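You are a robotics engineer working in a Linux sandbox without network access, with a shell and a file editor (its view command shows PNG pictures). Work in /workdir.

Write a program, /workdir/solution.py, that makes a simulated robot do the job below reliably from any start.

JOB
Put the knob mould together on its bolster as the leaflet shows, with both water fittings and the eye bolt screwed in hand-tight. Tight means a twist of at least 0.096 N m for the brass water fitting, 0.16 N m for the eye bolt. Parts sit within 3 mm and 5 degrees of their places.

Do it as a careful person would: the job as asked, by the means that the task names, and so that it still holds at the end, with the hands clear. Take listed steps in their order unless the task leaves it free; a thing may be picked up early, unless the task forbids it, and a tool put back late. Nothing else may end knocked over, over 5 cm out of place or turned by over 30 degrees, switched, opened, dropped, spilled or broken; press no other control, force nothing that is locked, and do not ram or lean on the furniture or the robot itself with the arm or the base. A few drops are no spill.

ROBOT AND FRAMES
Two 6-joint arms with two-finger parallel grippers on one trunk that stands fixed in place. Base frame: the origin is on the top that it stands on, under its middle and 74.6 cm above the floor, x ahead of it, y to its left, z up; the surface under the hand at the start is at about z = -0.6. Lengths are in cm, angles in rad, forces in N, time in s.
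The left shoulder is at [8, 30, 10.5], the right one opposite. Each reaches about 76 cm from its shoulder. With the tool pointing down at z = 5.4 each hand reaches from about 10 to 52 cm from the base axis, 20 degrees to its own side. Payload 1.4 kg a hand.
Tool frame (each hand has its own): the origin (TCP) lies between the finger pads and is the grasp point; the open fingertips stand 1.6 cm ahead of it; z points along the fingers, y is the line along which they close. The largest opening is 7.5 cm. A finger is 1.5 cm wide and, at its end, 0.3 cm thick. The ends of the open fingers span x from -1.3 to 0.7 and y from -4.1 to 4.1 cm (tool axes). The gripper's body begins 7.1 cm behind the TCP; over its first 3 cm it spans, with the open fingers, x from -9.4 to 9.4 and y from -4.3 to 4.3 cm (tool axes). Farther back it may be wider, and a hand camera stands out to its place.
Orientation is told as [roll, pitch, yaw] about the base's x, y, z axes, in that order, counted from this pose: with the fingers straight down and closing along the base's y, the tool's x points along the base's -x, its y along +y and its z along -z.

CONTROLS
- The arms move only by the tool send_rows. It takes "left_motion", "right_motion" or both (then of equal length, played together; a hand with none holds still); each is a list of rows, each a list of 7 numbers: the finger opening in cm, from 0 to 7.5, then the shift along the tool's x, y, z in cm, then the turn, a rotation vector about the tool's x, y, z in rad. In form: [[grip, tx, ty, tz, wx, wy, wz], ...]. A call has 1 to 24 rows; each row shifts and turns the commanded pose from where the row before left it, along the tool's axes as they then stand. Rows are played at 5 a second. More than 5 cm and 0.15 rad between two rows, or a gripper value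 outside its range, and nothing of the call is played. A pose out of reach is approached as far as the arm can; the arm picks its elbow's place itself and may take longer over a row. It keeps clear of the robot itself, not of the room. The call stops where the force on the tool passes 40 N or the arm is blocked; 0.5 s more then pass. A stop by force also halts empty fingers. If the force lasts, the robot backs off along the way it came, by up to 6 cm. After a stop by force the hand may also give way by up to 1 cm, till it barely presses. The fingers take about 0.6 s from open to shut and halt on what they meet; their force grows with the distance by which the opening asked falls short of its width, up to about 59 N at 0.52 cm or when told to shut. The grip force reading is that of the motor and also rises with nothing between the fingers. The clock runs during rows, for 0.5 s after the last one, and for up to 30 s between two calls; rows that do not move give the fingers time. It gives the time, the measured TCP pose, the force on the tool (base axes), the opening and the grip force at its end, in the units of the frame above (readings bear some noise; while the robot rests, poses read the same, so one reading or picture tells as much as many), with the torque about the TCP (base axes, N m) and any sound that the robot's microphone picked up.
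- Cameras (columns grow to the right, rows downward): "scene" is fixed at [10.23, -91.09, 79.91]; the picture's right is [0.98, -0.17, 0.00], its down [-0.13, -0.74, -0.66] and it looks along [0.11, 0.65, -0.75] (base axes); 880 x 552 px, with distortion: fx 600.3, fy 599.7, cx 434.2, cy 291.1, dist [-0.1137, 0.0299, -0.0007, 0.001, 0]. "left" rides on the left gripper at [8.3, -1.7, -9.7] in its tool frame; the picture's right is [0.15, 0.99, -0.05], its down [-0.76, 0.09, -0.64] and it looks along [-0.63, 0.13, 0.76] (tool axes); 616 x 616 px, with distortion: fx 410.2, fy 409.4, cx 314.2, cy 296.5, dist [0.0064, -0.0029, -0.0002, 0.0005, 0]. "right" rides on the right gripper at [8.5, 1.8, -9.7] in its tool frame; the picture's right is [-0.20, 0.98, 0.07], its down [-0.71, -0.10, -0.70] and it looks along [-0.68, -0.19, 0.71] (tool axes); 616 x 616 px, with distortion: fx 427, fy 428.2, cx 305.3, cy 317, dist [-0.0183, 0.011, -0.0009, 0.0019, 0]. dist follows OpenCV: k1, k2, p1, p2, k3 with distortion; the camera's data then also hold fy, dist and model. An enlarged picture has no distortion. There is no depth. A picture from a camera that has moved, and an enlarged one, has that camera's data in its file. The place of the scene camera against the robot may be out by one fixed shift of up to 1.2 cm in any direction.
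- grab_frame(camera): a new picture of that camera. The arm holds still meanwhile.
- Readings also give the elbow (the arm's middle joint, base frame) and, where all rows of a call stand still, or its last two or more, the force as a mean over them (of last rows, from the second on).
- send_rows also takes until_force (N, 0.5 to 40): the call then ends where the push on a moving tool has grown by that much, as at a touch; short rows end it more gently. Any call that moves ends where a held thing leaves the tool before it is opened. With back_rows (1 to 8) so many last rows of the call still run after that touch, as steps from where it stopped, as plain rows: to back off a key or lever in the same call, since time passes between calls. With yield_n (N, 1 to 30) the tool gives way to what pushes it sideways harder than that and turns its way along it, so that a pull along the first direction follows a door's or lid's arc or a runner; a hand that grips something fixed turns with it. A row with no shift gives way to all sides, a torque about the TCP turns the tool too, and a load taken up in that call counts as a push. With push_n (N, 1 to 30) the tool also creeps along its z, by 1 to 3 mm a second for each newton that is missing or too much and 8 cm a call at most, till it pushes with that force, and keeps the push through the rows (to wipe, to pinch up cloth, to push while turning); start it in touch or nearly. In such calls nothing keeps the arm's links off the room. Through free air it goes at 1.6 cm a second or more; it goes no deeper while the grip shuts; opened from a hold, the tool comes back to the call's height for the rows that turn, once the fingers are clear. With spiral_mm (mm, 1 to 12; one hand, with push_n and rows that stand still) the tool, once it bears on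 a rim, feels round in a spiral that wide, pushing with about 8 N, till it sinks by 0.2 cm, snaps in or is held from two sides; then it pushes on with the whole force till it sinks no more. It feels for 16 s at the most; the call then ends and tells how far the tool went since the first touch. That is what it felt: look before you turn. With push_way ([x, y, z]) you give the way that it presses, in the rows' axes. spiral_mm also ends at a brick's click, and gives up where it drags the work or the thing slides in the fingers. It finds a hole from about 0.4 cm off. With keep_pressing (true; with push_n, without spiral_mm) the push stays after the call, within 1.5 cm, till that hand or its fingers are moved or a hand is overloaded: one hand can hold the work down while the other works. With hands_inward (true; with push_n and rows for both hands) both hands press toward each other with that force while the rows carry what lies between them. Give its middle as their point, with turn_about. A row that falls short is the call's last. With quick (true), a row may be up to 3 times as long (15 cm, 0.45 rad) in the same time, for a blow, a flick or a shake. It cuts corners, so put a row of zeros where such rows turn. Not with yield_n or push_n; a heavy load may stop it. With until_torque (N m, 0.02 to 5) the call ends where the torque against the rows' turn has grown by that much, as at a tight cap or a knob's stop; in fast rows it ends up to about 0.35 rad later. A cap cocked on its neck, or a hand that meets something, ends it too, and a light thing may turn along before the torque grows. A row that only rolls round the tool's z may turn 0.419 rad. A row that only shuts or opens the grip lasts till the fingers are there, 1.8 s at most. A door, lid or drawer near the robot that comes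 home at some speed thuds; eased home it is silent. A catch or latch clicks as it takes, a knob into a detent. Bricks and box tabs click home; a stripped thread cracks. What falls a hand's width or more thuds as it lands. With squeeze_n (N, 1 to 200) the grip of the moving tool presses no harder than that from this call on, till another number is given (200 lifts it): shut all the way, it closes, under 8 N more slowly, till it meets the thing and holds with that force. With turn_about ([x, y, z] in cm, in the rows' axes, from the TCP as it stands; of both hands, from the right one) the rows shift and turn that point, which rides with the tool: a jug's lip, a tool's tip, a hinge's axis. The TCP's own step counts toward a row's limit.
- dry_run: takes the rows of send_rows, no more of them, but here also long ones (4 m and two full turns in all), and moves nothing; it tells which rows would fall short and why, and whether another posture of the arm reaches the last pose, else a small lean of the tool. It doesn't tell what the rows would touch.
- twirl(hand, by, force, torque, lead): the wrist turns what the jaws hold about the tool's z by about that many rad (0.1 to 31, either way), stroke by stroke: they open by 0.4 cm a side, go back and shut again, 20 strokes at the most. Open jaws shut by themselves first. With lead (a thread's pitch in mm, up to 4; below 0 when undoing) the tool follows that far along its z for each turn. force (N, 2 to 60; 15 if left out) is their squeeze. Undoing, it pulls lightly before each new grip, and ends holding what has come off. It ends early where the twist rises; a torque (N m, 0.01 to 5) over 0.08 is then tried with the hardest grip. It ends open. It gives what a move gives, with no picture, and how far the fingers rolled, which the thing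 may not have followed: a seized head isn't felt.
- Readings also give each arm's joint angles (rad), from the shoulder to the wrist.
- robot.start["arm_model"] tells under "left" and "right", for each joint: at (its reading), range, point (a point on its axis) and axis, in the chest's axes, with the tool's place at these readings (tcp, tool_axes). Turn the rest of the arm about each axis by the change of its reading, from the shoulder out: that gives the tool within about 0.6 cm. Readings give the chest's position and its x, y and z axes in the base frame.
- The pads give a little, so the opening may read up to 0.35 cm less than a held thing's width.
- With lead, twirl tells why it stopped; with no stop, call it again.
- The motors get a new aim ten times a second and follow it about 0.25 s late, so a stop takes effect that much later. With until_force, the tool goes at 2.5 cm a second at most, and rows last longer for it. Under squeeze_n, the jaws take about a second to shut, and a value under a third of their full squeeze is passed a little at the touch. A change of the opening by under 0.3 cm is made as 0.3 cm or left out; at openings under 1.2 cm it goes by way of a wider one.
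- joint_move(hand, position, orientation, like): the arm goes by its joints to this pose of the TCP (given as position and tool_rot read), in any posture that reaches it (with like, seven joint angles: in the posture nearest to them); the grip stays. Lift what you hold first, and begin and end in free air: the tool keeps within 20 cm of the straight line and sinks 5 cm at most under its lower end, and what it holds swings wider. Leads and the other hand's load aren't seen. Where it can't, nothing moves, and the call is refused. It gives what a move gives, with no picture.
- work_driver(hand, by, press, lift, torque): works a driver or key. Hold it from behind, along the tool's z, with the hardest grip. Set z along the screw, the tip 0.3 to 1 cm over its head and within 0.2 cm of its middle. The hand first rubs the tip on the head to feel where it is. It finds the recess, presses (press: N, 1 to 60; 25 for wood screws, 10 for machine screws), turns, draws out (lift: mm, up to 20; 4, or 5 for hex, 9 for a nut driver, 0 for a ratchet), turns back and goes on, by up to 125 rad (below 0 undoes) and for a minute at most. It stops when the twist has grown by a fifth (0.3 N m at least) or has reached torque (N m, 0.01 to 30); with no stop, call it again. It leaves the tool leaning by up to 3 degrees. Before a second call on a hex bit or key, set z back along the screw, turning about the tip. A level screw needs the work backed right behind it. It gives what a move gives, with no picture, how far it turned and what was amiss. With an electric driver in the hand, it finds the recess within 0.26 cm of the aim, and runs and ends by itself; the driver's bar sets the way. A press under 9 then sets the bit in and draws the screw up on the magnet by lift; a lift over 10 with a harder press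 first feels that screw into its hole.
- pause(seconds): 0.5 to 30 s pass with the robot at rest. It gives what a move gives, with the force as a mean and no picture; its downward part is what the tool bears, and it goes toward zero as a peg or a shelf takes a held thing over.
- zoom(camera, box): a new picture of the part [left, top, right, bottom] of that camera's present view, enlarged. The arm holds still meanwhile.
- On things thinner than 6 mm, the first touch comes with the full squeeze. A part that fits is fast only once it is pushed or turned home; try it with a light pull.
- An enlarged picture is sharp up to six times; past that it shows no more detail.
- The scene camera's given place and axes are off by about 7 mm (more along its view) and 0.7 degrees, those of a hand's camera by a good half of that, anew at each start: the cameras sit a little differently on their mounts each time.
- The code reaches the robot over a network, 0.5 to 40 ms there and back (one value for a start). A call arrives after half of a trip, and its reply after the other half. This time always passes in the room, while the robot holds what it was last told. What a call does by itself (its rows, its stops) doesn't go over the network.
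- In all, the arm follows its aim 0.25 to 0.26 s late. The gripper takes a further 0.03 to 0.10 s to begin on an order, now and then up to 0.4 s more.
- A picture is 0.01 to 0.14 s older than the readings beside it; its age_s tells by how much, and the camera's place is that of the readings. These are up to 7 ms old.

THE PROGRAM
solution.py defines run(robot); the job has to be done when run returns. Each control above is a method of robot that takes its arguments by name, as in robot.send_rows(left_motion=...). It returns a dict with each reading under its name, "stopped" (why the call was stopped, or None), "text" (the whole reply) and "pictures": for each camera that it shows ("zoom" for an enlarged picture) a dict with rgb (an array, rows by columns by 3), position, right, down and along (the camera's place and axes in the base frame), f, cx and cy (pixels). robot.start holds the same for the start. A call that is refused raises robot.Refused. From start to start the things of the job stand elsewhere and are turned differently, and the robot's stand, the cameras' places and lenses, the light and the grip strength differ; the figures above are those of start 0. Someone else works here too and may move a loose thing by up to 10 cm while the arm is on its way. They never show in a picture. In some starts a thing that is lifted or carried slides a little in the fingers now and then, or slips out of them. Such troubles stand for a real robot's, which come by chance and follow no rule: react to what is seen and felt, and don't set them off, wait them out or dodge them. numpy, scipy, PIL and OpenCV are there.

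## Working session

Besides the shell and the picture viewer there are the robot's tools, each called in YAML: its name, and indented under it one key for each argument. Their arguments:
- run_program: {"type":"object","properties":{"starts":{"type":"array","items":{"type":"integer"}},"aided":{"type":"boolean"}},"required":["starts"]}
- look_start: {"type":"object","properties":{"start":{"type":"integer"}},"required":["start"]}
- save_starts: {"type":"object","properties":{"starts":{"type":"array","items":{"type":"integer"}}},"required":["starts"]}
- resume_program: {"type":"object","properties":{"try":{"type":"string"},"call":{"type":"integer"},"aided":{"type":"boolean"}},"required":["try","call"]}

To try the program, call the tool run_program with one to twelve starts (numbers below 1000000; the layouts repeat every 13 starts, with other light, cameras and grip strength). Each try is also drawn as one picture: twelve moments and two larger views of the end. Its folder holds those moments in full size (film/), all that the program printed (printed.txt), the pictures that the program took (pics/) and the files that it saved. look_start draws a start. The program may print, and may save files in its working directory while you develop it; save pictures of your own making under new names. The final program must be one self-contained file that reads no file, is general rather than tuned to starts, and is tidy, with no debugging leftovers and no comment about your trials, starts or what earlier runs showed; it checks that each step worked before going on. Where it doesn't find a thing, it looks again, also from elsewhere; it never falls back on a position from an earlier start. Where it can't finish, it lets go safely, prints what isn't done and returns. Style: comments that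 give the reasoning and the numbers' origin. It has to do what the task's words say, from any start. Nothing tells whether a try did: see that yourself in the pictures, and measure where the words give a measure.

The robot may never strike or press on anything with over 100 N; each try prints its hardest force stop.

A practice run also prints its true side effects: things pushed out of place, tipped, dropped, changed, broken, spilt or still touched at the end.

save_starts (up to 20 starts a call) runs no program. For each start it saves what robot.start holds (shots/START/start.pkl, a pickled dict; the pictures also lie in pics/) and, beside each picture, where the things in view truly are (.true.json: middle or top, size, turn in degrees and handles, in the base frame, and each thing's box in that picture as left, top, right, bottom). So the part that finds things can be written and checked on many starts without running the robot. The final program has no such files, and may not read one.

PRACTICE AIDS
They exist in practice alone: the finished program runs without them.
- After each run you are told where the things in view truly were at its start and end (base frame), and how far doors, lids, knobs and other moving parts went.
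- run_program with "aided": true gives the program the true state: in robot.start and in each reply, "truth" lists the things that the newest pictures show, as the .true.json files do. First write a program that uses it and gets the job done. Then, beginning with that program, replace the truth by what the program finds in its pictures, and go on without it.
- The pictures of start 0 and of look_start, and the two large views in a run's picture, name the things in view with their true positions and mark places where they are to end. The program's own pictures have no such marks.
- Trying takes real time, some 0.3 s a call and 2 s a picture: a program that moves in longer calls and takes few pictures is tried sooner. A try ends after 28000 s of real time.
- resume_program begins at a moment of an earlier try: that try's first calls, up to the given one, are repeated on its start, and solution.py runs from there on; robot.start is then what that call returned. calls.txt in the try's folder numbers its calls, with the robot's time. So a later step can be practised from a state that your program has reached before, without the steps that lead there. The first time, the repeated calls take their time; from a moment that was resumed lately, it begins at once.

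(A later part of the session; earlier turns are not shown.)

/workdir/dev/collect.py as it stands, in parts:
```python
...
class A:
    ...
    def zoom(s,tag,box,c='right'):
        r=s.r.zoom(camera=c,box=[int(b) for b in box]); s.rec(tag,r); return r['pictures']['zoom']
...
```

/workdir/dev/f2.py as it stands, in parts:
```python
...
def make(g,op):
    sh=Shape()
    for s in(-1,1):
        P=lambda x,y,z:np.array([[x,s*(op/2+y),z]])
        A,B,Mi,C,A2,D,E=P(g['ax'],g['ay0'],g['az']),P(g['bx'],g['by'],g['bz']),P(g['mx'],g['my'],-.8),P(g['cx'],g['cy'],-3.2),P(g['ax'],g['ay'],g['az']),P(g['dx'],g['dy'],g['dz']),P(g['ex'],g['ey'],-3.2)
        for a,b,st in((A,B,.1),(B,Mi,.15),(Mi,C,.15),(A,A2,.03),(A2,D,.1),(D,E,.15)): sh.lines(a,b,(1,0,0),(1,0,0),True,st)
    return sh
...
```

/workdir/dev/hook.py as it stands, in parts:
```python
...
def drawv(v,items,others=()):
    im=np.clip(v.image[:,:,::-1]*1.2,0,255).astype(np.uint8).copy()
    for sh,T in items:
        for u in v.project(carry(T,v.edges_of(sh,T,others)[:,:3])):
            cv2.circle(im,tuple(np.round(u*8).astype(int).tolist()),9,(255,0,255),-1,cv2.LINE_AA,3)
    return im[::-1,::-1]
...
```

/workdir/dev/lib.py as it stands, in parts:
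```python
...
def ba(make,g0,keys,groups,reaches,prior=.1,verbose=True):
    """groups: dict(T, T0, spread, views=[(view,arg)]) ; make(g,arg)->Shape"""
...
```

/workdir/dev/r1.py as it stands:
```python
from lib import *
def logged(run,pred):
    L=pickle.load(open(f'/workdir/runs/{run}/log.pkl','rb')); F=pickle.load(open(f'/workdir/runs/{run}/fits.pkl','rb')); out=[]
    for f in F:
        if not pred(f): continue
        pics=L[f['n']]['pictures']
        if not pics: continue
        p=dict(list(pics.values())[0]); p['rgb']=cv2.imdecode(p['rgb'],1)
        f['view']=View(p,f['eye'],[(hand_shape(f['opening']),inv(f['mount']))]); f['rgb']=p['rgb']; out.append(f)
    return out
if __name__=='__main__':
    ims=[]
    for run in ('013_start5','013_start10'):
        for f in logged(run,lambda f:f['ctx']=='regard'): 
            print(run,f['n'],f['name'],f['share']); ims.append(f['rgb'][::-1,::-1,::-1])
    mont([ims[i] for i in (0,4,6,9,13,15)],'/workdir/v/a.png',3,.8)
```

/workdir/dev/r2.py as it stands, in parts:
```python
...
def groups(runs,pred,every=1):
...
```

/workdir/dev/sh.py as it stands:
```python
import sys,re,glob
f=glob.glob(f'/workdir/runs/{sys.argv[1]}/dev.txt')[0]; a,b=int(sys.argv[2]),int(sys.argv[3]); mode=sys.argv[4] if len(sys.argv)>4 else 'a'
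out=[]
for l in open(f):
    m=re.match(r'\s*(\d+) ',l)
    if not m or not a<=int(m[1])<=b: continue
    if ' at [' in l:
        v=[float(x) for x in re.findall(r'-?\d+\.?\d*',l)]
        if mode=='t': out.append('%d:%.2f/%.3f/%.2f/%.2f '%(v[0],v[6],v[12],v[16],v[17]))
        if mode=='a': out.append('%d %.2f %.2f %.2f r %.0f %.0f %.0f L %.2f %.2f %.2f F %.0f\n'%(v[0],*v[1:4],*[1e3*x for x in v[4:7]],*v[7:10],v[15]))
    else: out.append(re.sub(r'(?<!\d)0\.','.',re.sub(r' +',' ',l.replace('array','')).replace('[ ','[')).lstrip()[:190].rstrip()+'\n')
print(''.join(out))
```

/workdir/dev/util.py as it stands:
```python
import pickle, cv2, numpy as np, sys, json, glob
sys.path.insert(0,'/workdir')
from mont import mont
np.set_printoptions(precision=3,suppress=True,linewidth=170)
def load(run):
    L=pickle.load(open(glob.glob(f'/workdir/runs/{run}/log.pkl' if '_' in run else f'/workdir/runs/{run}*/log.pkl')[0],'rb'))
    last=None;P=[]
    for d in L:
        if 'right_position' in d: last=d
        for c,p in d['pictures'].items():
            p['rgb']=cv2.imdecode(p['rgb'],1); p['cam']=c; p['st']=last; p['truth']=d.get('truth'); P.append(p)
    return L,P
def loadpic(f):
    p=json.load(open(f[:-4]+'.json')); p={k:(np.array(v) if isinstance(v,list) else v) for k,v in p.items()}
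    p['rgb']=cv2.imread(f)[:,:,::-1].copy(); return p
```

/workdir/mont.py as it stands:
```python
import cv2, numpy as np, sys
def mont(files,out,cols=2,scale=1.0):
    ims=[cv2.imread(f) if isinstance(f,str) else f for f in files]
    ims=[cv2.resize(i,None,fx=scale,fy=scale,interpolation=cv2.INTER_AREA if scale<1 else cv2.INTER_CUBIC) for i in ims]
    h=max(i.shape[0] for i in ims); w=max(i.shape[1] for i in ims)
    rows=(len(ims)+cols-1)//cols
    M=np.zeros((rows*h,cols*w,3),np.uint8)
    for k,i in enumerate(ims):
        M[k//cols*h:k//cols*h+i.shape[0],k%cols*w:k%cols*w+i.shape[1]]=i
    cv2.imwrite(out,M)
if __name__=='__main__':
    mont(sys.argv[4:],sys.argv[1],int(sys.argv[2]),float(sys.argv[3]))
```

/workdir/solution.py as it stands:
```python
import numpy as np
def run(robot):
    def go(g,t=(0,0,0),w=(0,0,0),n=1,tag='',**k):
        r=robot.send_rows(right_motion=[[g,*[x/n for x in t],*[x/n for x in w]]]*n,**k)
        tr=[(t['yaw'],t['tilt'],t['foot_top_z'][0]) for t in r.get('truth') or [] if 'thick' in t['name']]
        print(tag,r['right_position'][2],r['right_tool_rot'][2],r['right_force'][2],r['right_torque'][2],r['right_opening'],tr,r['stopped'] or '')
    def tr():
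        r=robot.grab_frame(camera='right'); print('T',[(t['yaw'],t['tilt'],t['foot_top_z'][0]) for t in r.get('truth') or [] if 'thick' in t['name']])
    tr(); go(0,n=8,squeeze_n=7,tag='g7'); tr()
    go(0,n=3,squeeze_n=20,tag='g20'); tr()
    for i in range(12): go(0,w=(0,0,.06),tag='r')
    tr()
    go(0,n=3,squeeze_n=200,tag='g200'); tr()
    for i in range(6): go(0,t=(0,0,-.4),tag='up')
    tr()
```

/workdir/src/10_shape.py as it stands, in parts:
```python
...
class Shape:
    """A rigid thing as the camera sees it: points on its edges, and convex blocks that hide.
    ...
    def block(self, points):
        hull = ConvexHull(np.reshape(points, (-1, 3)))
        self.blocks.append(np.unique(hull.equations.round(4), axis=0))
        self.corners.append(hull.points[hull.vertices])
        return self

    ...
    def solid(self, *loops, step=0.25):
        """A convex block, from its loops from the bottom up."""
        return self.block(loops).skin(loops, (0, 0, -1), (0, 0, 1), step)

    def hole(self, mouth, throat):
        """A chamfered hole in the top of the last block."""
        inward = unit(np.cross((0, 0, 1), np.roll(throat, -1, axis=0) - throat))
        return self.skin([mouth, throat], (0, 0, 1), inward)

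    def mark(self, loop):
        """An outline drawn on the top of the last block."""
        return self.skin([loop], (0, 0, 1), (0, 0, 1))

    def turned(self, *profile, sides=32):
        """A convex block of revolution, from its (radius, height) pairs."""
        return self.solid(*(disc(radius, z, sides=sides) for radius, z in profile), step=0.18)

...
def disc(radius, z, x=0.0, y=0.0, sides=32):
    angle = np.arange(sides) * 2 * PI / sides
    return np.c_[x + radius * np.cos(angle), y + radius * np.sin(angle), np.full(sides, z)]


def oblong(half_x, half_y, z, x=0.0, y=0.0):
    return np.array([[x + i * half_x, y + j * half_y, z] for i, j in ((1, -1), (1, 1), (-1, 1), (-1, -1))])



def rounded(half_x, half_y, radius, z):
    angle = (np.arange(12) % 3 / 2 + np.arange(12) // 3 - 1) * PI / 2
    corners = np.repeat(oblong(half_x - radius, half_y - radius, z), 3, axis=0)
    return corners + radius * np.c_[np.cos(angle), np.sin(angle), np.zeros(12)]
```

```bash
cd /workdir/dev; cat > tr.py <<'E'
from util import *
L=pickle.load(open(f'/workdir/runs/{sys.argv[1]}/log.pkl','rb')); last=None
for n in range(int(sys.argv[3]),min(len(L),int(sys.argv[4])+1)):
    t=[(t['centre'][:2],t['foot_top_z'][0],t['yaw'],t['tilt']) for t in L[n].get('truth') or [] if sys.argv[2] in t['name']]
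    if t and t!=last: print(n,t,L[n].get('right_opening'),L[n].get('right_torque',[0,0,0])[2]); last=t
E
python tr.py 014_start0 thick 0 794; python tr.py 014_start0 thin 0 845; python tr.py 014_start0 bush 0 983;python tr.py 014_start3 thick 0 794; python tr.py 014_start5 thick 0 794; cd ..;  python dev/sh.py 014_start0 800 820 a; python dev/sh.py 014_start0 852 868 a;python dev/sh.py 014_start0 893 910 a
```

```text
0 [([24.6, -10.4], -0.3, -93.0, 0)] 7.5 0.05
791 [([24.6, -10.3], -0.3, -93.0, 0)] 1.43 -0.02
792 [([24.5, -10.4], 2.6, -93.0, 0)] 1.43 0.03
794 [([24.6, -10.3], 6.2, -93.0, 0)] 1.43 0.01
13 [([18.7, -10.0], -0.3, -93.0, 0)] None 0
841 [([18.7, -10.1], -0.3, -93.0, 0)] 1.12 0.0
842 [([18.7, -10.2], 2.7, -93.0, 0)] 1.12 0.04
844 [([18.7, -10.1], 7.8, -93.0, 0)] 1.12 0.0
845 [([25.4, -34.2], 8.4, 135.0, 1)] 1.12 0.01
0 [([25.4, -42.3], -0.2, -93.0, 0)] 7.5 0.05
928 [([25.3, -42.3], 2.4, -93.0, 0)] 2.58 0.02
930 [([25.4, -42.3], 7.9, -93.0, 0)] 2.58 -0.02
931 [([25.9, -28.8], 8.1, -47.0, 1)] 2.58 -0.03
932 [([25.6, -28.8], 7.0, -47.0, 1)] 2.58 -0.04
935 [([25.5, -28.8], 6.3, -46.0, 1)] 2.58 0.01
936 [([25.5, -28.6], 5.9, -46.0, 1)] 2.58 0.02
937 [([25.6, -28.5], 5.9, -47.0, 1)] 2.58 0.02
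939 [([25.6, -28.4], 5.7, -47.0, 1)] 2.58 -0.01
940 [([25.6, -28.4], 5.5, -47.0, 1)] 2.58 0.0
941 [([25.6, -28.5], 5.4, -47.0, 1)] 2.58 -0.01
942 [([25.6, -28.5], 5.3, -47.0, 1)] 2.58 -0.02
944 [([25.5, -28.6], 6.2, -46.0, 0)] 2.58 -0.04
947 [([25.5, -28.7], 6.2, -46.0, 0)] 2.58 -0.01
948 [([25.5, -28.6], 6.1, -47.0, 1)] 2.58 0.02
949 [([25.5, -28.6], 6.0, -47.0, 1)] 2.58 -0.01
951 [([25.6, -28.6], 5.7, -47.0, 1)] 2.58 0.0
952 [([25.6, -28.6], 5.4, -47.0, 1)] 2.58 0.04
953 [([25.6, -28.6], 5.3, -47.0, 1)] 2.58 0.01
956 [([25.6, -28.6], 6.0, -46.0, 1)] 2.58 0.01
959 [([25.5, -28.7], 6.1, -46.0, 1)] 2.58 -0.02
960 [([25.5, -28.7], 6.0, -47.0, 1)] 2.58 -0.02
961 [([25.5, -28.6], 6.0, -47.0, 1)] 2.58 -0.01
963 [([25.6, -28.6], 5.7, -47.0, 1)] 2.58 -0.03
964 [([25.6, -28.5], 5.5, -47.0, 1)] 2.58 0.03
967 [([25.6, -28.4], 5.5, -47.0, 1)] 2.58 -0.01
968 [([25.6, -28.4], 5.6, -47.0, 1)] 2.58 0.04
970 [([25.6, -28.5], 5.4, -47.0, 1)] 2.58 -0.05
971 [([25.6, -28.6], 5.3, -47.0, 1)] 2.58 -0.01
973 [([25.6, -28.6], 5.2, -47.0, 1)] 2.58 0.0
974 [([25.6, -28.6], 5.0, -47.0, 1)] 2.58 0.04
976 [([25.6, -28.6], 4.8, -47.0, 2)] 2.58 0.05
977 [([25.6, -28.6], 4.7, -47.0, 2)] 2.58 0.03
0 [([22.4, -12.2], 0.2, -95.0, 0)] 7.49 0.0
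627 [([22.4, -12.2], 0.3, -88.0, 0)] 1.58 0.26
628 [([22.4, -12.2], 0.3, -84.0, 0)] 1.58 0.35
0 [([23.0, -8.6], 0.0, -91.0, 0)] 7.5 0.0
606 [([23.0, -8.6], 0.1, -85.0, 0)] 1.51 0.32
607 [([23.0, -8.6], 0.1, -81.0, 0)] 1.51 0.32
800 0.01 0.06 2.83 r -1 4 265 L 0.08 -0.14 -0.16 F -0
801 mould [.002 .019 .005 .001 -. -. ] share .53/777
802 -0.03 -0.05 2.68 r -3 -2 264 L 0.13 -0.18 -0.23 F 1
803 0.08 -0.04 2.55 r -4 1 261 L 0.15 -0.10 -0.17 F -1
804 0.05 -0.06 2.54 r -5 -1 263 L 0.20 -0.06 -0.11 F -1
805 -0.01 -0.01 2.51 r -1 -2 265 L 0.19 -0.08 -0.03 F -2
806 0.01 -0.04 2.52 r -2 -1 257 L 0.23 -0.08 0.05 F -1
807 0.02 -0.02 2.51 r -2 -1 259 L 0.24 -0.07 0.13 F -1
808 0.02 0.02 2.54 r -1 3 266 L 0.21 -0.04 0.18 F -2
809 -0.08 0.10 2.50 r 5 3 268 L 0.15 -0.12 0.02 F -1
810 -0.06 0.09 2.37 r 6 5 266 L 0.16 -0.09 -0.05 F 0
811 -0.09 0.16 2.27 r 8 6 267 L 0.10 -0.11 -0.15 F -1
812 -0.20 0.15 2.14 r 10 10 267 L 0.12 -0.21 -0.22 F 1
813 -0.19 0.10 1.72 r 9 11 265 L 0.16 -0.20 -0.20 F -0
814 -0.18 0.13 1.33 r 7 11 267 L 0.12 -0.20 -0.21 F -0
815 -0.19 0.13 0.95 r 8 11 267 L 0.13 -0.20 -0.23 F 0
816 -0.18 0.08 0.56 r 7 10 268 L 0.16 -0.20 -0.24 F -1
817 -0.18 0.10 0.44 r 7 12 266 L 0.14 -0.19 -0.52 F 1
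818 -0.17 0.11 0.41 r 10 10 267 L 0.15 -0.19 -0.89 F 4
819 -0.16 0.12 0.37 r 12 10 267 L 0.15 -0.18 -1.25 F 8
820 -0.18 0.11 0.08 r 17 12 265 L 0.18 -0.19 -1.36 F 11

852 0.06 0.07 2.74 r 2 -4 -2360 L 0.02 0.04 -0.28 F -0
853 -0.01 0.07 2.62 r -1 -0 -2357 L -0.05 0.03 -0.28 F 0
854 0.05 0.06 2.64 r -1 -0 -2359 L -0.10 0.09 -0.33 F -0
855 0.05 -0.09 2.47 r -2 -0 -2354 L -0.00 0.13 -0.19 F -0
856 0.00 -0.09 2.45 r -2 -0 -2352 L 0.07 0.13 -0.06 F -0
857 -0.04 -0.05 2.45 r -1 -0 -2359 L 0.11 0.09 0.07 F -1
858 -0.04 -0.00 2.49 r -1 1 -2359 L 0.10 0.06 0.17 F -1
859 -0.04 0.06 2.49 r 2 3 -2360 L 0.06 0.05 -0.03 F -1
860 -0.01 0.11 2.48 r 4 5 -2360 L 0.01 0.09 -0.23 F -0
861 -0.00 0.05 2.24 r 4 5 -2361 L 0.07 0.09 -0.18 F 0
862 0.04 0.04 2.20 r 6 5 -2361 L 0.08 0.13 -0.34 F 1
863 0.09 0.05 2.07 r 11 4 -2360 L 0.08 0.16 -0.41 F 0
864 0.11 0.04 1.57 r 11 1 -2360 L 0.08 0.18 -0.31 F 1
865 0.13 0.03 1.11 r 10 4 -2359 L 0.09 0.20 -0.26 F 2
866 0.11 0.03 1.09 r 10 4 -2359 L 0.09 0.18 -0.64 F 2
867 0.14 0.03 1.06 r 13 9 -2361 L 0.11 0.21 -1.00 F 5
868 0.10 0.02 0.98 r 12 10 -2361 L 0.12 0.17 -1.32 F 11

893 mould [.069 -.04 .012 .001 -. -. ] share .43/267
894 -0.03 -0.01 4.27 r 4 0 -1 L 0.47 0.40 0.34 F -4
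895 -0.05 -0.11 4.01 r -0 0 -1 L 0.55 0.37 0.40 F -4
896 -0.01 -0.06 3.91 r 2 0 -3 L 0.51 0.41 0.30 F -4
897 -0.04 0.00 3.72 r 4 0 -1 L 0.45 0.39 0.29 F -4
898 -0.02 -0.02 3.31 r 7 0 -2 L 0.48 0.41 0.30 F -4
899 -0.01 -0.00 2.97 r 9 0 -2 L 0.46 0.41 0.23 F -4
900 0.04 0.00 2.54 r 9 0 -4 L 0.46 0.46 0.26 F -5
901 0.01 0.02 2.15 r 9 0 -4 L 0.44 0.43 0.25 F -4
902 0.01 -0.00 1.70 r 11 0 -2 L 0.46 0.42 0.30 F -4
903 0.04 -0.03 1.40 r 12 0 -4 L 0.49 0.45 0.21 F -5
904 -0.01 -0.02 1.01 r 12 0 -2 L 0.48 0.39 0.20 F -4
905 0.07 -0.01 0.57 r 14 -2 -4 L 0.47 0.47 0.24 F -3
906 0.08 0.02 0.17 r 11 -2 -4 L 0.44 0.48 0.24 F -6
907 0.10 -0.00 0.03 r 11 -2 -4 L 0.46 0.50 -0.02 F -2
908 0.10 0.00 -0.01 r 12 -2 -4 L 0.46 0.50 -0.39 F 2
909 0.09 -0.02 -0.01 r 21 -2 -3 L 0.50 0.49 -0.79 F 8
910 0.05 -0.02 -0.02 r 23 -0 -1 L 0.51 0.45 -1.17 F 12
```

```bash
cd /workdir; cat > dev/x0.py <<'E'
import numpy as np
def mk(robot,name):
    def go(g,t=(0,0,0),w=(0,0,0),n=1,tag='',**k):
        r=robot.send_rows(right_motion=[[g,*[x/n for x in t],*[x/n for x in w]]]*n,**k)
        tr=[(t['yaw'],t['tilt'],t['foot_top_z'][0]) for t in r.get('truth') or [] if name in t['name']]
        print(tag,r['right_position'][2],r['right_tool_rot'][2],r['right_force'][2],r['right_torque'][2],r['right_opening'],*(tr[0] if tr else ()),r['stopped'] or '')
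        return r
    return go
E
cat dev/x0.py - > solution.py <<'E'
def run(robot):
    go=mk(robot,'thick')
    for g in (2.6,2.3,2.0,1.7): go(g,n=2,tag='o')
    robot.zoom(camera='right',box=[150,150,450,450])
    go(0,n=3,squeeze_n=200,tag='g200')
    go(3,n=3,tag='open'); robot.zoom(camera='right',box=[150,150,450,450]); go(0,n=3,tag='g200')
    for i in range(8): go(0,w=(0,0,-.04),tag='ccw')
    for i in range(14): go(0,w=(0,0,.04),tag='cw')
    for i in range(3): go(0,t=(0,0,-.8),tag='up')
    for i in range(10): go(0,w=(0,0,-.04),tag='ccw')
    for i in range(8): go(0,w=(0,0,.04),tag='cw')
E
```

```text
(no output)
```

resume_program:
  try: "014_start5"
  call: 605
  aided: true

```text
start 5: the program ran to its end; ended at 879 s after 52 calls; force stops 0; side effects: km pillar0 is still touched; picture: runs/016_start5/film.png
truly, at the start (base frame, cm): thick guide pillar middle [23.0, -8.6, 3.2], turned -91.0 degrees; thin guide pillar middle [29.0, -8.8, 2.8], turned -91.0 degrees; round knob core middle [46.5, -1.3, 1.6], turned -93.0 degrees; oblong cap core middle [46.4, -14.7, 1.6], turned 13.0 degrees; cavity plate middle [15.2, -47.3, 1.1], turned -75.0 degrees; sprue bush middle [30.9, -40.5, 2.2], turned -91.0 degrees; locating ring middle [36.1, -59.9, 0.3], turned -129.0 degrees; brass water fitting middle [29.2, -2.7, 2.1], turned -91.0 degrees; brass water fitting middle [23.1, -2.6, 2.1], turned -91.0 degrees; eye bolt middle [30.7, -46.1, 4.3], turned -91.0 degrees; crate middle [42.1, 31.3, 3.0], turned -7.0 degrees; mould bolster middle [32.7, -26.6, 1.4], turned -98.0 degrees; leaflet middle [62.4, -26.0, 13.9], turned -91.0 degrees; crate middle [70.7, 25.4, 5.4], turned -97.0 degrees
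truly, at the end (base frame, cm): thick guide pillar middle [23.0, -8.6, 3.3], turned -81.0 degrees; thin guide pillar middle [29.0, -8.8, 2.8], turned -91.0 degrees; round knob core middle [33.0, -24.1, 2.9], turned -98.0 degrees; oblong cap core middle [32.3, -29.1, 2.9], turned 82.0 degrees; cavity plate middle [15.2, -47.3, 1.1], turned -75.0 degrees; sprue bush middle [30.9, -40.5, 2.2], turned -91.0 degrees; locating ring middle [36.1, -59.9, 0.3], turned -129.0 degrees; brass water fitting middle [28.2, -20.9, 4.0], turned -1.0 degrees; brass water fitting middle [26.8, -30.9, 4.0], turned -31.0 degrees; eye bolt middle [37.9, -27.3, 4.7], turned 43.0 degrees; crate middle [42.1, 31.3, 3.0], turned -7.0 degrees; mould bolster middle [32.7, -26.6, 1.4], turned -98.0 degrees; crate middle [70.7, 25.4, 5.4], turned -97.0 degrees; leaflet middle [62.4, -26.0, 13.9], turned -91.0 degrees
o 4.33 1.052 0.7 0.01 2.55 -91.0 0 0.0 
o 4.33 1.052 0.4 -0.03 2.24 -91.0 0 0.0 
o 4.34 1.052 0.1 0.01 1.96 -91.0 0 0.0 
o 4.33 1.053 -0.6 0.04 1.65 -91.0 0 0.0 
g200 4.36 1.07 -0.2 0.35 1.51 -83.0 0 0.1 
open 4.33 1.068 0.7 0.01 3.0 -82.0 0 0.1 
g200 4.32 1.07 -0.1 0.34 1.48 -81.0 0 0.1 
ccw 4.32 1.08 -0.4 0.04 1.48 -81.0 0 0.1 
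ccw 4.35 1.101 0.8 -0.09 1.51 -80.0 0 0.1 
ccw 4.35 1.136 1.2 -0.16 1.51 -80.0 0 0.1 
ccw 4.36 1.169 1.2 -0.27 1.51 -80.0 0 0.1 
ccw 4.36 1.206 -0.6 -0.28 1.51 -80.0 0 0.1 
ccw 4.35 1.246 0.6 -0.3 1.51 -80.0 0 0.1 
ccw 4.33 1.279 0.4 -0.34 1.51 -80.0 0 0.1 
ccw 4.32 1.319 1.3 -0.36 1.51 -80.0 0 0.1 
cw 4.31 1.316 -0.3 -0.2 1.51 -80.0 0 0.1 
cw 4.33 1.307 0.6 0.06 1.51 -80.0 0 0.1 
cw 4.32 1.281 -0.2 0.2 1.51 -80.0 0 0.1 
cw 4.32 1.251 3.2 0.11 1.51 -80.0 0 0.1 
cw 4.31 1.211 1.7 0.22 1.51 -80.0 0 0.1 
cw 4.32 1.177 0.8 0.27 1.51 -80.0 0 0.1 
cw 4.32 1.14 0.6 0.29 1.51 -80.0 0 0.1 
cw 4.32 1.105 0.0 0.39 1.51 -81.0 0 0.1 
cw 4.31 1.07 0.6 0.35 1.48 -81.0 0 0.1 
cw 4.31 1.028 -0.5 0.37 1.51 -81.0 0 0.1 
cw 4.3 0.981 -0.7 0.32 1.51 -81.0 0 0.1 
cw 4.3 0.937 0.3 0.32 1.51 -81.0 0 0.1 
cw 4.29 0.89 0.5 0.25 1.51 -81.0 0 0.1 
cw 4.32 0.848 -1.4 0.13 1.51 -80.0 0 0.1 
up 4.35 0.845 -7.0 0.19 1.51 -80.0 0 0.1 
up 4.39 0.845 -12.3 0.19 1.51 -80.0 0 0.1 
up 4.45 0.84 -18.6 0.03 1.51 -80.0 0 0.1 
ccw 4.46 0.848 -13.7 -0.05 1.51 -80.0 0 0.1 
ccw 4.45 0.862 -14.3 -0.16 1.51 -80.0 0 0.1 
ccw 4.46 0.883 -13.1 -0.35 1.48 -80.0 0 0.1 
ccw 4.47 0.918 -9.5 -0.32 1.51 -80.0 0 0.1 
ccw 4.49 0.965 -9.1 -0.31 1.51 -80.0 0 0.1 
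ccw 4.48 1.007 -9.0 -0.27 1.51 -80.0 0 0.1 
ccw 4.49 1.052 -8.8 -0.23 1.51 -80.0 0 0.1 
ccw 4.5 1.096 -9.6 -0.25 1.48 -80.0 0 0.1 
ccw 4.51 1.135 -9.4 -0.24 1.51 -80.0 0 0.1 
ccw 4.52 1.168 -10.8 -0.25 1.51 -80.0 0 0.1 
cw 4.51 1.163 -11.3 -0.14 1.51 -80.0 0 0.1 
cw 4.52 1.153 -11.5 0.11 1.51 -80.0 0 0.1 
cw 4.53 1.138 -8.9 0.34 1.51 -80.0 0 0.1 
cw 4.53 1.105 -9.0 0.3 1.51 -80.0 0 0.1 
cw 4.54 1.063 -13.1 0.34 1.51 -81.0 0 0.1 
cw 4.56 1.024 -8.9 0.32 1.51 -81.0 0 0.1 
cw 4.54 0.981 -9.0 0.33 1.51 -81.0 0 0.1 
cw 4.55 0.932 -9.1 0.26 1.51 -81.0 0 0.1
```

```bash
cd /workdir; cat dev/x0.py - > solution.py <<'E'
def run(robot):
    go=mk(robot,'thick')
    go(3,t=(0,0,1),n=3,tag='down')
    go(0,n=3,squeeze_n=200,tag='g200')
    go(0,t=(0,0,-2.5),n=5,tag='up')
    for i in range(4): robot.pause(seconds=15); go(0,tag='w')
    go(0,t=(0,0,-1.5),n=5,tag='up')
    for i in range(8):
        robot.pause(seconds=10)
        if go(0,tag='w')['right_opening']<1: break
    robot.zoom(camera='right',box=[150,150,450,450])
E
```

```text
(no output)
```

resume_program:
  try: "014_start5"
  call: 605
  aided: true

```text
start 5: the program ran to its end; ended at 1000 s after 29 calls; force stops 0; side effects: km pillar0 is still touched; picture: runs/017_start5/film.png
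truly, at the start (base frame, cm): thick guide pillar middle [23.0, -8.6, 3.2], turned -91.0 degrees; thin guide pillar middle [29.0, -8.8, 2.8], turned -91.0 degrees; round knob core middle [46.5, -1.3, 1.6], turned -93.0 degrees; oblong cap core middle [46.4, -14.7, 1.6], turned 13.0 degrees; cavity plate middle [15.2, -47.3, 1.1], turned -75.0 degrees; sprue bush middle [30.9, -40.5, 2.2], turned -91.0 degrees; locating ring middle [36.1, -59.9, 0.3], turned -129.0 degrees; brass water fitting middle [29.2, -2.7, 2.1], turned -91.0 degrees; brass water fitting middle [23.1, -2.6, 2.1], turned -91.0 degrees; eye bolt middle [30.7, -46.1, 4.3], turned -91.0 degrees; crate middle [42.1, 31.3, 3.0], turned -7.0 degrees; mould bolster middle [32.7, -26.6, 1.4], turned -98.0 degrees; leaflet middle [62.4, -26.0, 13.9], turned -91.0 degrees; crate middle [70.7, 25.4, 5.4], turned -97.0 degrees
truly, at the end (base frame, cm): thick guide pillar middle [23.0, -8.6, 3.7], turned -80.0 degrees; thin guide pillar middle [29.0, -8.8, 2.8], turned -91.0 degrees; round knob core middle [33.0, -24.1, 2.9], turned -98.0 degrees; oblong cap core middle [32.3, -29.1, 2.9], turned 82.0 degrees; sprue bush middle [30.9, -40.5, 2.2], turned -91.0 degrees; locating ring middle [36.1, -59.9, 0.3], turned -129.0 degrees; brass water fitting middle [28.2, -20.9, 4.0], turned -1.0 degrees; brass water fitting middle [26.8, -30.9, 4.0], turned -31.0 degrees; eye bolt middle [37.9, -27.3, 4.7], turned 43.0 degrees; crate middle [42.1, 31.3, 3.0], turned -7.0 degrees; mould bolster middle [32.7, -26.6, 1.4], turned -98.0 degrees; crate middle [70.7, 25.4, 5.4], turned -97.0 degrees; leaflet middle [62.4, -26.0, 13.9], turned -91.0 degrees
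down 3.65 1.052 1.4 0.03 2.94 -91.0 0 0.0 
g200 3.66 1.07 0.4 0.3 1.51 -84.0 0 0.1 
up 3.79 1.08 -14.4 0.37 1.51 -81.0 0 0.1 
w 3.81 1.08 -14.2 0.24 1.51 -80.0 0 0.1 
w 3.84 1.08 -13.1 0.19 1.51 -80.0 0 0.1 
w 3.86 1.08 -12.8 0.18 1.51 -80.0 0 0.2 
w 3.89 1.08 -13.2 0.16 1.51 -80.0 0 0.2 
up 3.99 1.081 -23.3 0.2 1.51 -80.0 0 0.2 
w 4.01 1.079 -22.8 0.19 1.51 -80.0 0 0.2 
w 4.04 1.079 -22.0 0.21 1.51 -80.0 0 0.3 
w 4.07 1.079 -22.2 0.18 1.51 -80.0 0 0.3 
w 4.09 1.079 -21.3 0.12 1.51 -80.0 0 0.3 
w 4.13 1.079 -20.9 0.16 1.51 -80.0 0 0.4 
w 4.17 1.077 -19.7 0.13 1.51 -80.0 0 0.4 
w 4.2 1.077 -20.4 0.18 1.51 -80.0 0 0.4 
w 4.23 1.077 -19.6 0.14 1.51 -80.0 0 0.5
```

```bash
cd /workdir; cat dev/x0.py - > solution.py <<'E'
def run(robot):
    go=mk(robot,'bush')
    robot.zoom(camera='right',box=[150,150,450,450])
    for i in range(2): robot.pause(seconds=3); go(0,tag='w')
    for i in range(8): go(0,w=(0,0,.06),tag='cw')
    for w in((.015,0,0),(-.03,0,0),(.015,0,0),(0,.015,0),(0,-.03,0),(0,.015,0)): go(0,w=w,n=2,tag='tilt',turn_about=[0,0,4.5])
    for i in range(8): go(0,t=(0,0,.5),n=2,tag='push')
    robot.zoom(camera='right',box=[150,150,450,450])
    for w in((.015,0,0),(-.03,0,0),(.015,0,0),(0,.015,0),(0,-.03,0),(0,.015,0)): go(0,w=w,n=2,tag='tilt',turn_about=[0,0,4.5])
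    for i in range(4): go(0,w=(0,0,-.1),tag='ccw')
E
```

```text
(no output)
```

resume_program:
  try: "014_start0"
  call: 943
  aided: true

```text
start 0: the program ran to its end; ended at 1256 s after 38 calls; force stops 0; side effects: km bush is still touched; picture: runs/018_start0/film.png
truly, at the start (base frame, cm): thick guide pillar middle [24.6, -10.4, 2.8], turned -93.0 degrees; round knob core middle [33.1, -11.0, 1.2], turned -67.0 degrees; oblong cap core middle [32.7, -5.7, 1.2], turned -13.0 degrees; cavity plate middle [14.7, -46.6, 0.8], turned -108.0 degrees; sprue bush middle [25.4, -42.3, 1.9], turned -93.0 degrees; locating ring middle [27.5, -60.2, 0.0], turned -118.0 degrees; brass water fitting middle [24.9, -4.5, 1.7], turned -93.0 degrees; eye bolt middle [25.1, -47.8, 3.8], turned -93.0 degrees; crate middle [39.3, 27.3, 2.7], turned -4.0 degrees; leaflet middle [52.1, -35.6, 11.8], turned -72.0 degrees; mould bolster middle [25.6, -28.5, 1.1], turned -92.0 degrees; crate middle [69.4, 20.1, 5.8], turned -91.0 degrees
truly, at the end (base frame, cm): thick guide pillar middle [25.9, -22.9, 3.8], turned -77.0 degrees; thin guide pillar middle [25.4, -34.2, 3.4], turned 136.0 degrees; cavity plate middle [25.6, -28.5, 4.2], turned -92.0 degrees; sprue bush middle [25.6, -28.5, 5.0], turned -53.0 degrees; locating ring middle [27.5, -60.2, 0.0], turned -118.0 degrees; brass water fitting middle [20.8, -23.5, 3.6], turned 128.0 degrees; brass water fitting middle [20.4, -33.2, 3.6], turned 83.0 degrees; eye bolt middle [30.7, -28.7, 4.2], turned -85.0 degrees; mould bolster middle [25.7, -28.5, 1.1], turned -92.0 degrees; crate middle [39.3, 27.3, 2.7], turned -4.0 degrees; leaflet middle [52.1, -35.6, 11.8], turned -72.0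 degrees; crate middle [69.4, 20.1, 5.8], turned -91.0 degrees
w 9.76 0.157 2.1 0.0 2.58 -47.0 1 5.3 
w 9.76 0.157 1.1 0.04 2.58 -47.0 1 5.3 
cw 9.75 0.103 3.0 0.0 2.58 -50.0 1 5.3 
cw 9.73 0.044 0.1 0.0 2.58 -53.0 1 5.2 
cw 9.74 -0.016 0.2 0.02 2.58 -56.0 1 5.2 
cw 9.72 -0.073 0.4 0.01 2.58 -60.0 1 5.2 
cw 9.7 -0.136 1.8 0.06 2.58 -63.0 1 5.2 
cw 9.7 -0.19 0.3 0.01 2.58 -66.0 1 5.2 
cw 9.69 -0.25 3.0 0.05 2.58 -70.0 1 5.2 
cw 9.68 -0.314 3.0 0.02 2.58 -74.0 1 5.1 
tilt 9.66 -0.321 1.9 0.03 2.58 -74.0 1 5.1 
tilt 9.69 -0.326 0.3 -0.03 2.58 -74.0 1 5.1 
tilt 9.67 -0.325 2.1 -0.03 2.58 -75.0 1 5.1 
tilt 9.65 -0.325 2.8 -0.01 2.58 -75.0 1 5.1 
tilt 9.66 -0.323 1.8 0.04 2.58 -74.0 1 5.1 
tilt 9.65 -0.323 2.3 0.01 2.58 -74.0 1 5.1 
push 9.56 -0.323 6.2 -0.02 2.58 -74.0 1 5.0 
push 9.51 -0.323 9.8 0.0 2.58 -74.0 1 5.0 
push 9.24 -0.323 11.9 -0.02 2.58 -74.0 1 4.7 
push 8.93 -0.323 13.1 0.02 2.58 -74.0 2 4.4 
push 8.56 -0.323 13.8 0.0 2.58 -74.0 2 4.1 
push 8.27 -0.323 15.6 0.02 2.58 -74.0 2 3.8 
push 8.23 -0.323 19.1 -0.05 2.58 -74.0 2 3.8 
push 7.53 -0.323 16.0 0.01 2.58 -74.0 1 3.1 
tilt 7.34 -0.321 17.1 -0.01 2.58 -74.0 1 2.9 
tilt 7.35 -0.325 17.6 -0.02 2.58 -74.0 1 2.9 
tilt 7.33 -0.321 18.7 -0.01 2.58 -74.0 1 2.9 
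tilt 7.32 -0.321 19.2 0.01 2.58 -74.0 0 2.9 
tilt 7.33 -0.323 18.8 -0.07 2.58 -74.0 0 2.9 
tilt 7.31 -0.323 18.1 -0.01 2.58 -74.0 0 2.9 
ccw 7.29 -0.26 19.0 -0.16 2.58 -70.0 0 2.9 
ccw 7.28 -0.157 16.6 -0.15 2.58 -65.0 0 2.9 
ccw 7.28 -0.054 18.2 -0.1 2.58 -59.0 0 2.9 
ccw 7.27 0.049 17.1 -0.15 2.58 -53.0 0 2.9
```

```bash
cd /workdir/dev; python tr.py 014_start1 oblong 720 740; cd ..; python - <<'E'
import json,glob,numpy as np
for st in list(range(39))+[47]:
    T={}
    for f in glob.glob(f'shots/{st}/pics/*.true.json'):
        d=json.load(open(f))
        d=d if isinstance(d,list) else d.get('things',d)
        for t in d:
            if isinstance(t,dict): T[t['name']]=t
    def rel(a,b):
        if a in T and b in T:
            y=np.radians(T[a]['yaw']);d=np.array(T[a]['centre'][:2])-T[b]['centre'][:2]
            return np.round([d@[np.cos(y),np.sin(y)],d@[-np.sin(y),np.cos(y)]]).astype(int).tolist()
    print(st,rel('thick guide pillar','thin guide pillar'),rel('sprue bush','eye bolt'),[n for n,t in T.items() if t.get('tilt',0)>3],end=' | ')
E
```

```text
720 [([32.3, 0.2], -0.8, -36.0, 0)] 7.51 0.02
729 [([32.2, 0.2], -0.8, -36.0, 0)] 1.55 0.02
730 [([32.2, 0.2], 1.4, -36.0, 1)] 1.55 0.03
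732 [([32.3, 0.3], -0.8, -36.0, 0)] 0.0 -0.02
0 None [-6, 0] [] | 1 [0, 6] [-6, 0] [] | 2 [0, 6] [-5, 0] [] | 3 [0, -6] [-6, 0] ['crate'] | 4 [0, 6] [-6, 0] ['crate'] | 5 [0, -6] [-6, 0] [] | 6 [0, -6] [-6, 0] [] | 7 [0, 6] [-6, 0] ['crate'] | 8 None None [] | 9 [0, 6] [-6, 0] [] | 10 [0, -6] [-6, 0] [] | 11 [0, 6] [-6, 0] [] | 12 [0, -6] [-6, 0] [] | 13 [0, 6] [-6, 0] [] | 14 [0, 6] [-6, 0] [] | 15 [0, 6] [-5, 0] [] | 16 [0, -6] [-6, 0] ['crate'] | 17 [0, 6] [-6, 0] ['crate'] | 18 [0, -6] [-6, 0] [] | 19 [0, -6] [-6, 0] [] | 20 [0, 6] [-6, 0] ['crate'] | 21 None None [] | 22 [0, 6] [-6, 0] [] | 23 [0, -6] [-6, 0] [] | 24 [0, 6] [-6, 0] [] | 25 [0, -6] [-6, 0] [] | 26 [0, 6] [-6, 0] [] | 27 [0, 6] [-6, 0] [] | 28 [0, 6] [-5, 0] [] | 29 [0, -6] [-6, 0] ['crate'] | 30 [0, 6] [-6, 0] ['crate'] | 31 [0, -6] [-6, 0] [] | 32 [0, -6] [-6, 0] [] | 33 [0, 6] [-6, 0] ['crate'] | 34 None None [] | 35 [0, 6] [-6, 0] [] | 36 [0, -6] [-6, 0] [] | 37 [0, 6] [-6, 0] [] | 38 [0, -6] [-6, 0] [] | 47 None None [] | 
```

```bash
cd /workdir/dev; cat > r3.py <<'E'
from r2 import *
def m_pillar(g,a=None):
    return Shape().turned((g['r']-g['fc'],0),(g['r'],g['fc']),*[(g['r'],g['g0']+i*g['gs']+e*g['gw']) for i in range(3) for e in(0,1)],(g['r'],g['h']-g['th']),(g['tr'],g['h']))
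def m_bush(g,a=None):
    return Shape().turned((g['tr']-g['tc'],0),(g['tr'],g['tc']),(g['tr'],g['z1'])).turned((g['r'],g['z1']),(g['r'],g['h']-g['ch']),(g['r']-g['c'],g['h'])).mark(disc(g['r2'],g['h']+g['dh']))
def m_ring(g,a=None):
    return Shape().turned((g['r'],0),(g['r'],g['h']),sides=48).hole(disc(g['ri']+g['c'],g['h']),disc(g['ri'],g['h']-g['c']))
def m_plate(g,a=None):
    sh=Shape().solid(rounded(7.5,g['hy'],g['r'],0),rounded(7.5,g['hy'],g['r'],g['h']),step=.35)
    for x,r in((-5.8,g['r1']),(5.8,g['r2']),(0,g['r3'])): sh.hole(disc(r+g['c'],g['h'],x,0,24),disc(r,g['h']-g['c'],x,0,24))
    return sh
R=('014_start0','014_start5','014_start3'); RE=[8,6,4,4,3,3,2,2,2,2,2,2]; ims=[]
def go(name,make,g,keys,hide=None,pick=(0,),RE=RE):
    G=groups(R,lambda f:f['name']==name and f['ctx'] in('regard','refind'))
    for x in G:
        if hide and (x['f']['ctx']=='refind' or x['f']['n']<700): x['others']=[(Shape().block([oblong(3,3,z) for z in(-1,hide)]),x['T'])]
    g=ba(make,g,keys,G,RE); print(np.array([gap(x['T0'],x['T']) for x in G]).mean(0))
    ims.extend(drawv(G[i]['views'][0][0],[(make(g),G[i]['T'])],others=G[i].get('others',()))[::-1,::-1] for i in pick)
go('thick pillar',m_pillar,dict(r=.8,fc=.12,g0=3.17,gs=.6,gw=.08,h=6.4,th=1,tr=.58),['fc','g0','gs','gw','th','tr'],1.3,(3,))
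go('thin pillar',m_pillar,dict(r=.65,fc=.12,g0=3.17,gs=.6,gw=.08,h=5.7,th=1,tr=.43),['fc','g0','gs','gw','th','tr'],1.3,(1,3))
go('sprue bush',m_bush,dict(tr=.5,tc=.1,z1=2.7,r=1.4,h=4.3,c=.15,ch=.15,r2=.7,dh=.01),['tr','tc','z1','c','ch','r2','dh'],2.6,(3,))
go('locating ring',m_ring,dict(r=2.6,h=1.3,ri=1.43,c=.12),['h','ri','c'],None,(1,))
go('cavity plate',m_plate,dict(hy=2.75,r=.25,h=2.8,r1=.83,r2=.68,r3=.52,c=.08),['hy','r','h','r1','r2','r3','c'],None,(3,),[3,3,2,2,2,1.5,1.5,1.5])
mont(ims,'/workdir/v/a.png',3,.8)
E
python r3.py
```

```text
[0.54 0.58 0.68 0.66 0.63 0.63 0.64 0.63 0.63 0.62] {'fc': 0.094, 'g0': 3.275, 'gs': 0.657, 'gw': 0.001, 'th': 1.082, 'tr': 0.577}
[-0.125 -0.143  0.253 -0.001 -0.    -0.   ]
[0.68 0.69 0.83 0.86] {'fc': 0.12, 'g0': 3.197, 'gs': 0.697, 'gw': 0.0, 'th': 1.02, 'tr': 0.427}
[-0.13  -0.123  0.334 -0.004 -0.002  0.001]
[0.64 0.63 0.58 0.62 0.65 0.63] {'tr': 0.497, 'tc': 0.091, 'z1': 2.697, 'c': 0.149, 'ch': 0.158, 'r2': 0.71, 'dh': 0.009}
[-0.03   0.043  0.078  0.007 -0.002  0.001]
[0.72 0.7 ] {'h': 1.29, 'ri': 1.429, 'c': 0.124}
[-0.015  0.04   0.085 -0.    -0.003  0.   ]
[0.8  0.82 0.74 0.65] {'hy': 2.718, 'r': 0.301, 'h': 2.825, 'r1': 0.815, 'r2': 0.652, 'r3': 0.512, 'c': 0.081}
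[ 0.046  0.085  0.153  0.007 -0.003 -0.001]
```

View /workdir/v/a.png

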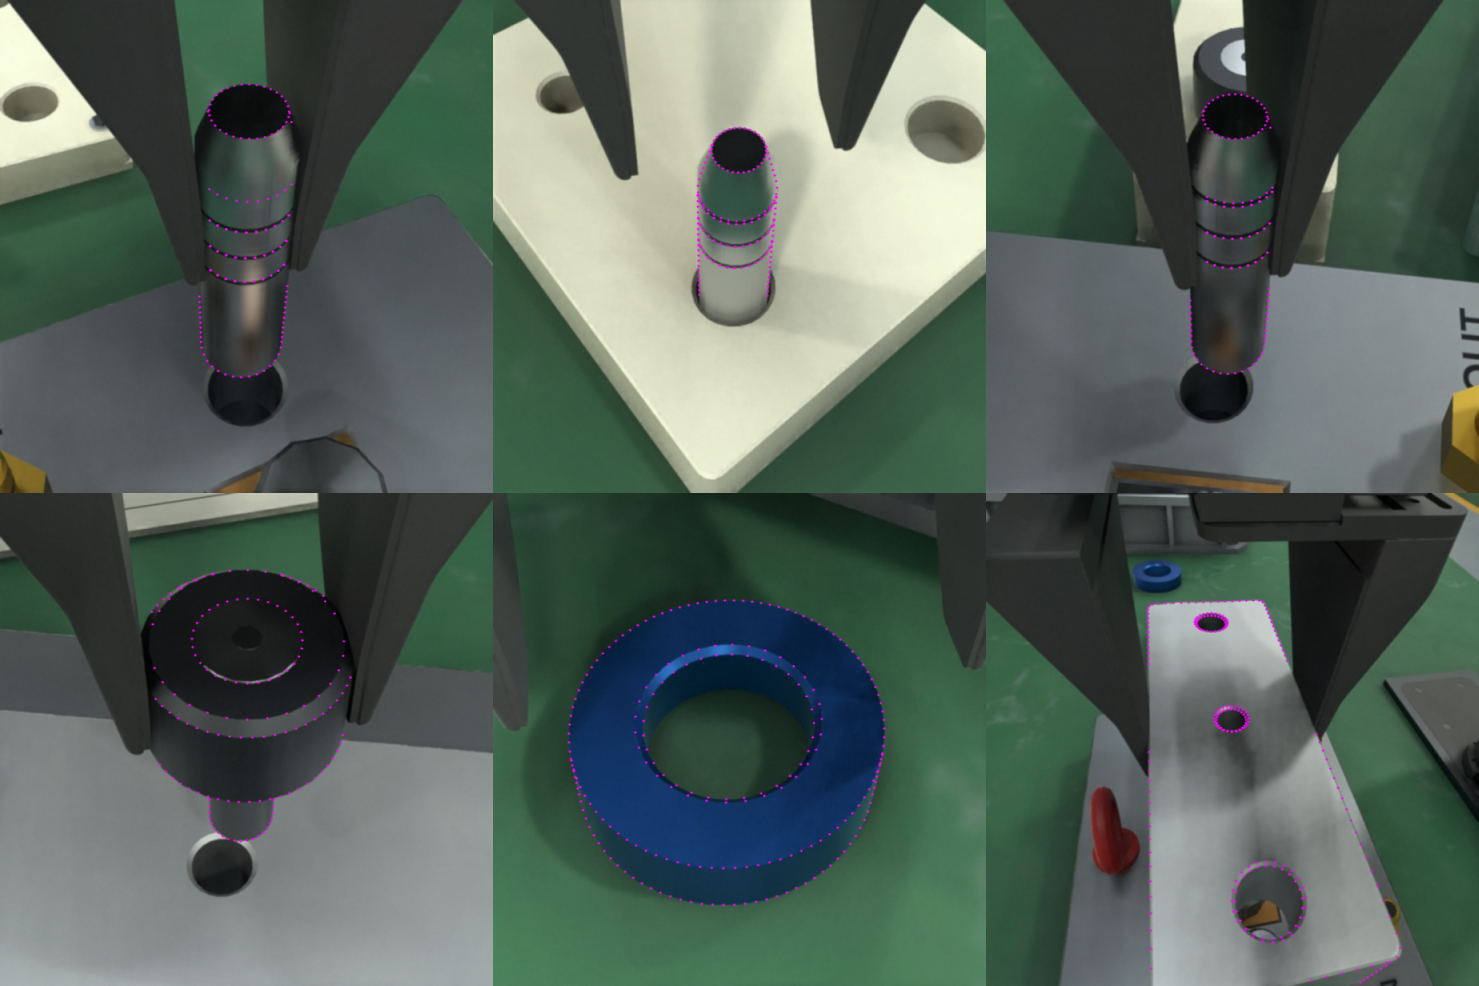

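```bash
cd /workdir/dev; python - <<'E'
s=open('r3.py').read(); exec(s[:s.index("go('thick")])
go('thick pillar',m_pillar,dict(r=.8,fc=.12,g0=3.2,gs=.7,gw=.1,h=6.4,th=1,tr=.58),['fc'],1.3,(),[20,15,10,8,6,4,4,3,3,2,2,2,2])
G0=groups
def two(name,make,g,keys,hide):
    G=groups(R,lambda f:f['name']==name and f['ctx'] in('regard','refind'))
    for x in G:
        if hide and (x['f']['ctx']=='refind' or x['f']['n']<700): x['others']=[(Shape().block([oblong(3,3,z) for z in(-1,hide)]),x['T'])]
        x['T']=fit([x['views'][0][0]],make(g),x['T'],[1,1,1,.01,.01,.01],.3,x.get('others',()))[0]
    ba(make,g,keys,G,[2,2,2,1.5,1.5,1.5,1.5,1.5,1.5])
two('thick pillar',m_pillar,dict(r=.8,fc=.12,g0=3.2,gs=.7,gw=.1,h=6.4,th=1,tr=.58),['fc','g0','gs','gw','th','tr'],1.6)
two('thin pillar',m_pillar,dict(r=.65,fc=.12,g0=3.2,gs=.7,gw=.1,h=5.7,th=.95,tr=.43),['fc','g0','gs','gw','tr'],1.6)
def m_plate(g,a=None):
    c=g['c0'];sh=Shape().solid(rounded(7.5,g['hy'],g['r'],0),rounded(7.5,g['hy'],g['r'],g['h']-c),rounded(7.5-c,g['hy']-c,g['r']-c,g['h']),step=.35)
    for x,r in((-5.8,g['r1']),(5.8,g['r2']),(0,g['r3'])): sh.hole(disc(r+g['c'],g['h'],x,0,24),disc(r,g['h']-g['c'],x,0,24))
    return sh
two('cavity plate',m_plate,dict(hy=2.75,r=.3,h=2.8,r1=.83,r2=.68,r3=.52,c=.08,c0=.05),['hy','r','h','r1','r2','r3','c','c0'],None)
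F=logged('014_start0',lambda f:f['name']=='cavity plate')
print([f['n'] for f in F])
mont([F[i]['rgb'][::-1,::-1,::-1] for i in (1,5)],'/workdir/v/a.png',2,1.2)
E
cat c2.py; sed -n 1,12p c3.py
```

```text
[0.61 0.64 0.71 0.7  0.68 0.69 0.72 0.7  0.7  0.72] {'fc': 0.138}
[-0.136 -0.155  0.247 -0.003  0.002  0.   ]
[0.58 0.63 0.76 0.75 0.65 0.7  0.78 0.68 0.69 0.73] {'fc': 0.115, 'g0': 3.199, 'gs': 0.698, 'gw': 0.09, 'th': 1.068, 'tr': 0.577}
[0.62 0.63 0.73 0.75] {'fc': 0.112, 'g0': 3.195, 'gs': 0.698, 'gw': 0.088, 'tr': 0.427}
[0.83 0.84 0.74 0.64] {'hy': 2.722, 'r': 0.323, 'h': 2.824, 'r1': 0.815, 'r2': 0.651, 'r3': 0.513, 'c': 0.081, 'c0': 0.002}
[878, 880, 885, 888, 889, 893, 916]
from lib import *
import time
D=pickle.load(open('c1.pkl','rb')); out={}
for st,d in D.items():
    K=Kinematics(d['start']); Mc=d['Mc']; obs=d['obs']; T=obs[0][2]
    sig=np.r_[0.004, 0.03, [0.05] * 4, [0.1] * 3, [0.006] * 3, 0.01, 0.008]; us=np.r_[0, 0.02, np.zeros(11), -0.02]
    def res(x):
        K.errors=us+x[5:]*sig; B=at(*x[:4]); r=[x[5:],[(x[4]-1)/.05]]
        for q,C,_ in obs:
            C=C.copy(); C[:3,3]*=x[4]
            r.append(gap(B,K.forward(q)@Mc@C)/[.06,.06,.06,.004,.004,.004])
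        return np.concatenate(r)
    t0=time.time()
    S=least_squares(res,np.r_[T[:3,3],yaw_of(T),1,np.zeros(14)],method='lm'); x=S.x; r=res(x)[15:].reshape(-1,6)*[.06,.06,.06,.004,.004,.004]
    b=d['b']
    print(st,len(obs),'B err',x[:4]-[*b['centre'][:2],b['foot_top_z'][1],b['yaw']*DEG],'s %.3f %.3f'%(x[4],d['s']),'rms',np.sqrt((r**2).mean(0)),'%.1fs'%(time.time()-t0))
    print('    ',K.errors, gap(K.forward(obs[0][0],False),K.forward(obs[0][0])))
    out[st]=dict(d,errors=K.errors,B=at(*x[:4]),sfit=x[4])
pickle.dump(out,open('c2.pkl','wb'))
from lib import *
exec(open('shp.py').read())
D=pickle.load(open('c2.pkl','rb')); HAND=m_hand(7.5)
G={'thick guide pillar':(m_pillar,dict(r=.8,fc=.1,fh=.1,g0=2.6,gs=.5,h=6.4,th=.9,tr=.52)),
'thin guide pillar':(m_pillar,dict(r=.65,fc=.1,fh=.1,g0=2.6,gs=.5,h=5.7,th=.9,tr=.38)),
'round knob core':(m_round,dict(w=1.5,h1=2.2,r=1.2,h=3.8,c=.15)),
'oblong cap core':(m_oblong,dict(w=1.5,h1=2.2,x=.8,y=1.2,h=3.8,c=.15)),
'cavity plate':(m_plate,dict(hx=7.5,hy=2.75,h=2.8,r=.3,c0=.08,r1=.82,r2=.67,r3=.6,c=.08)),
'sprue bush':(m_bush,dict(tr=.6,tc=.1,z1=2.6,r=1.4,h=4.3,c=.15,r2=.65)),
'locating ring':(m_ring,dict(r=2.6,h=1.3,ri=1.42,c=.1)),
'brass water fitting':(m_fitting,dict(tr=.5,tc=.1,z1=.9,r=.98,z2=1.9,nr=.45,h=3.4,c=.1,br=.28)),
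'eye bolt':(m_eye,dict(tr=.4,tc=.1,z1=1.2,r=1.,z2=1.7,c=.15,R=1.5,t=.4,zc=3.4))}
```

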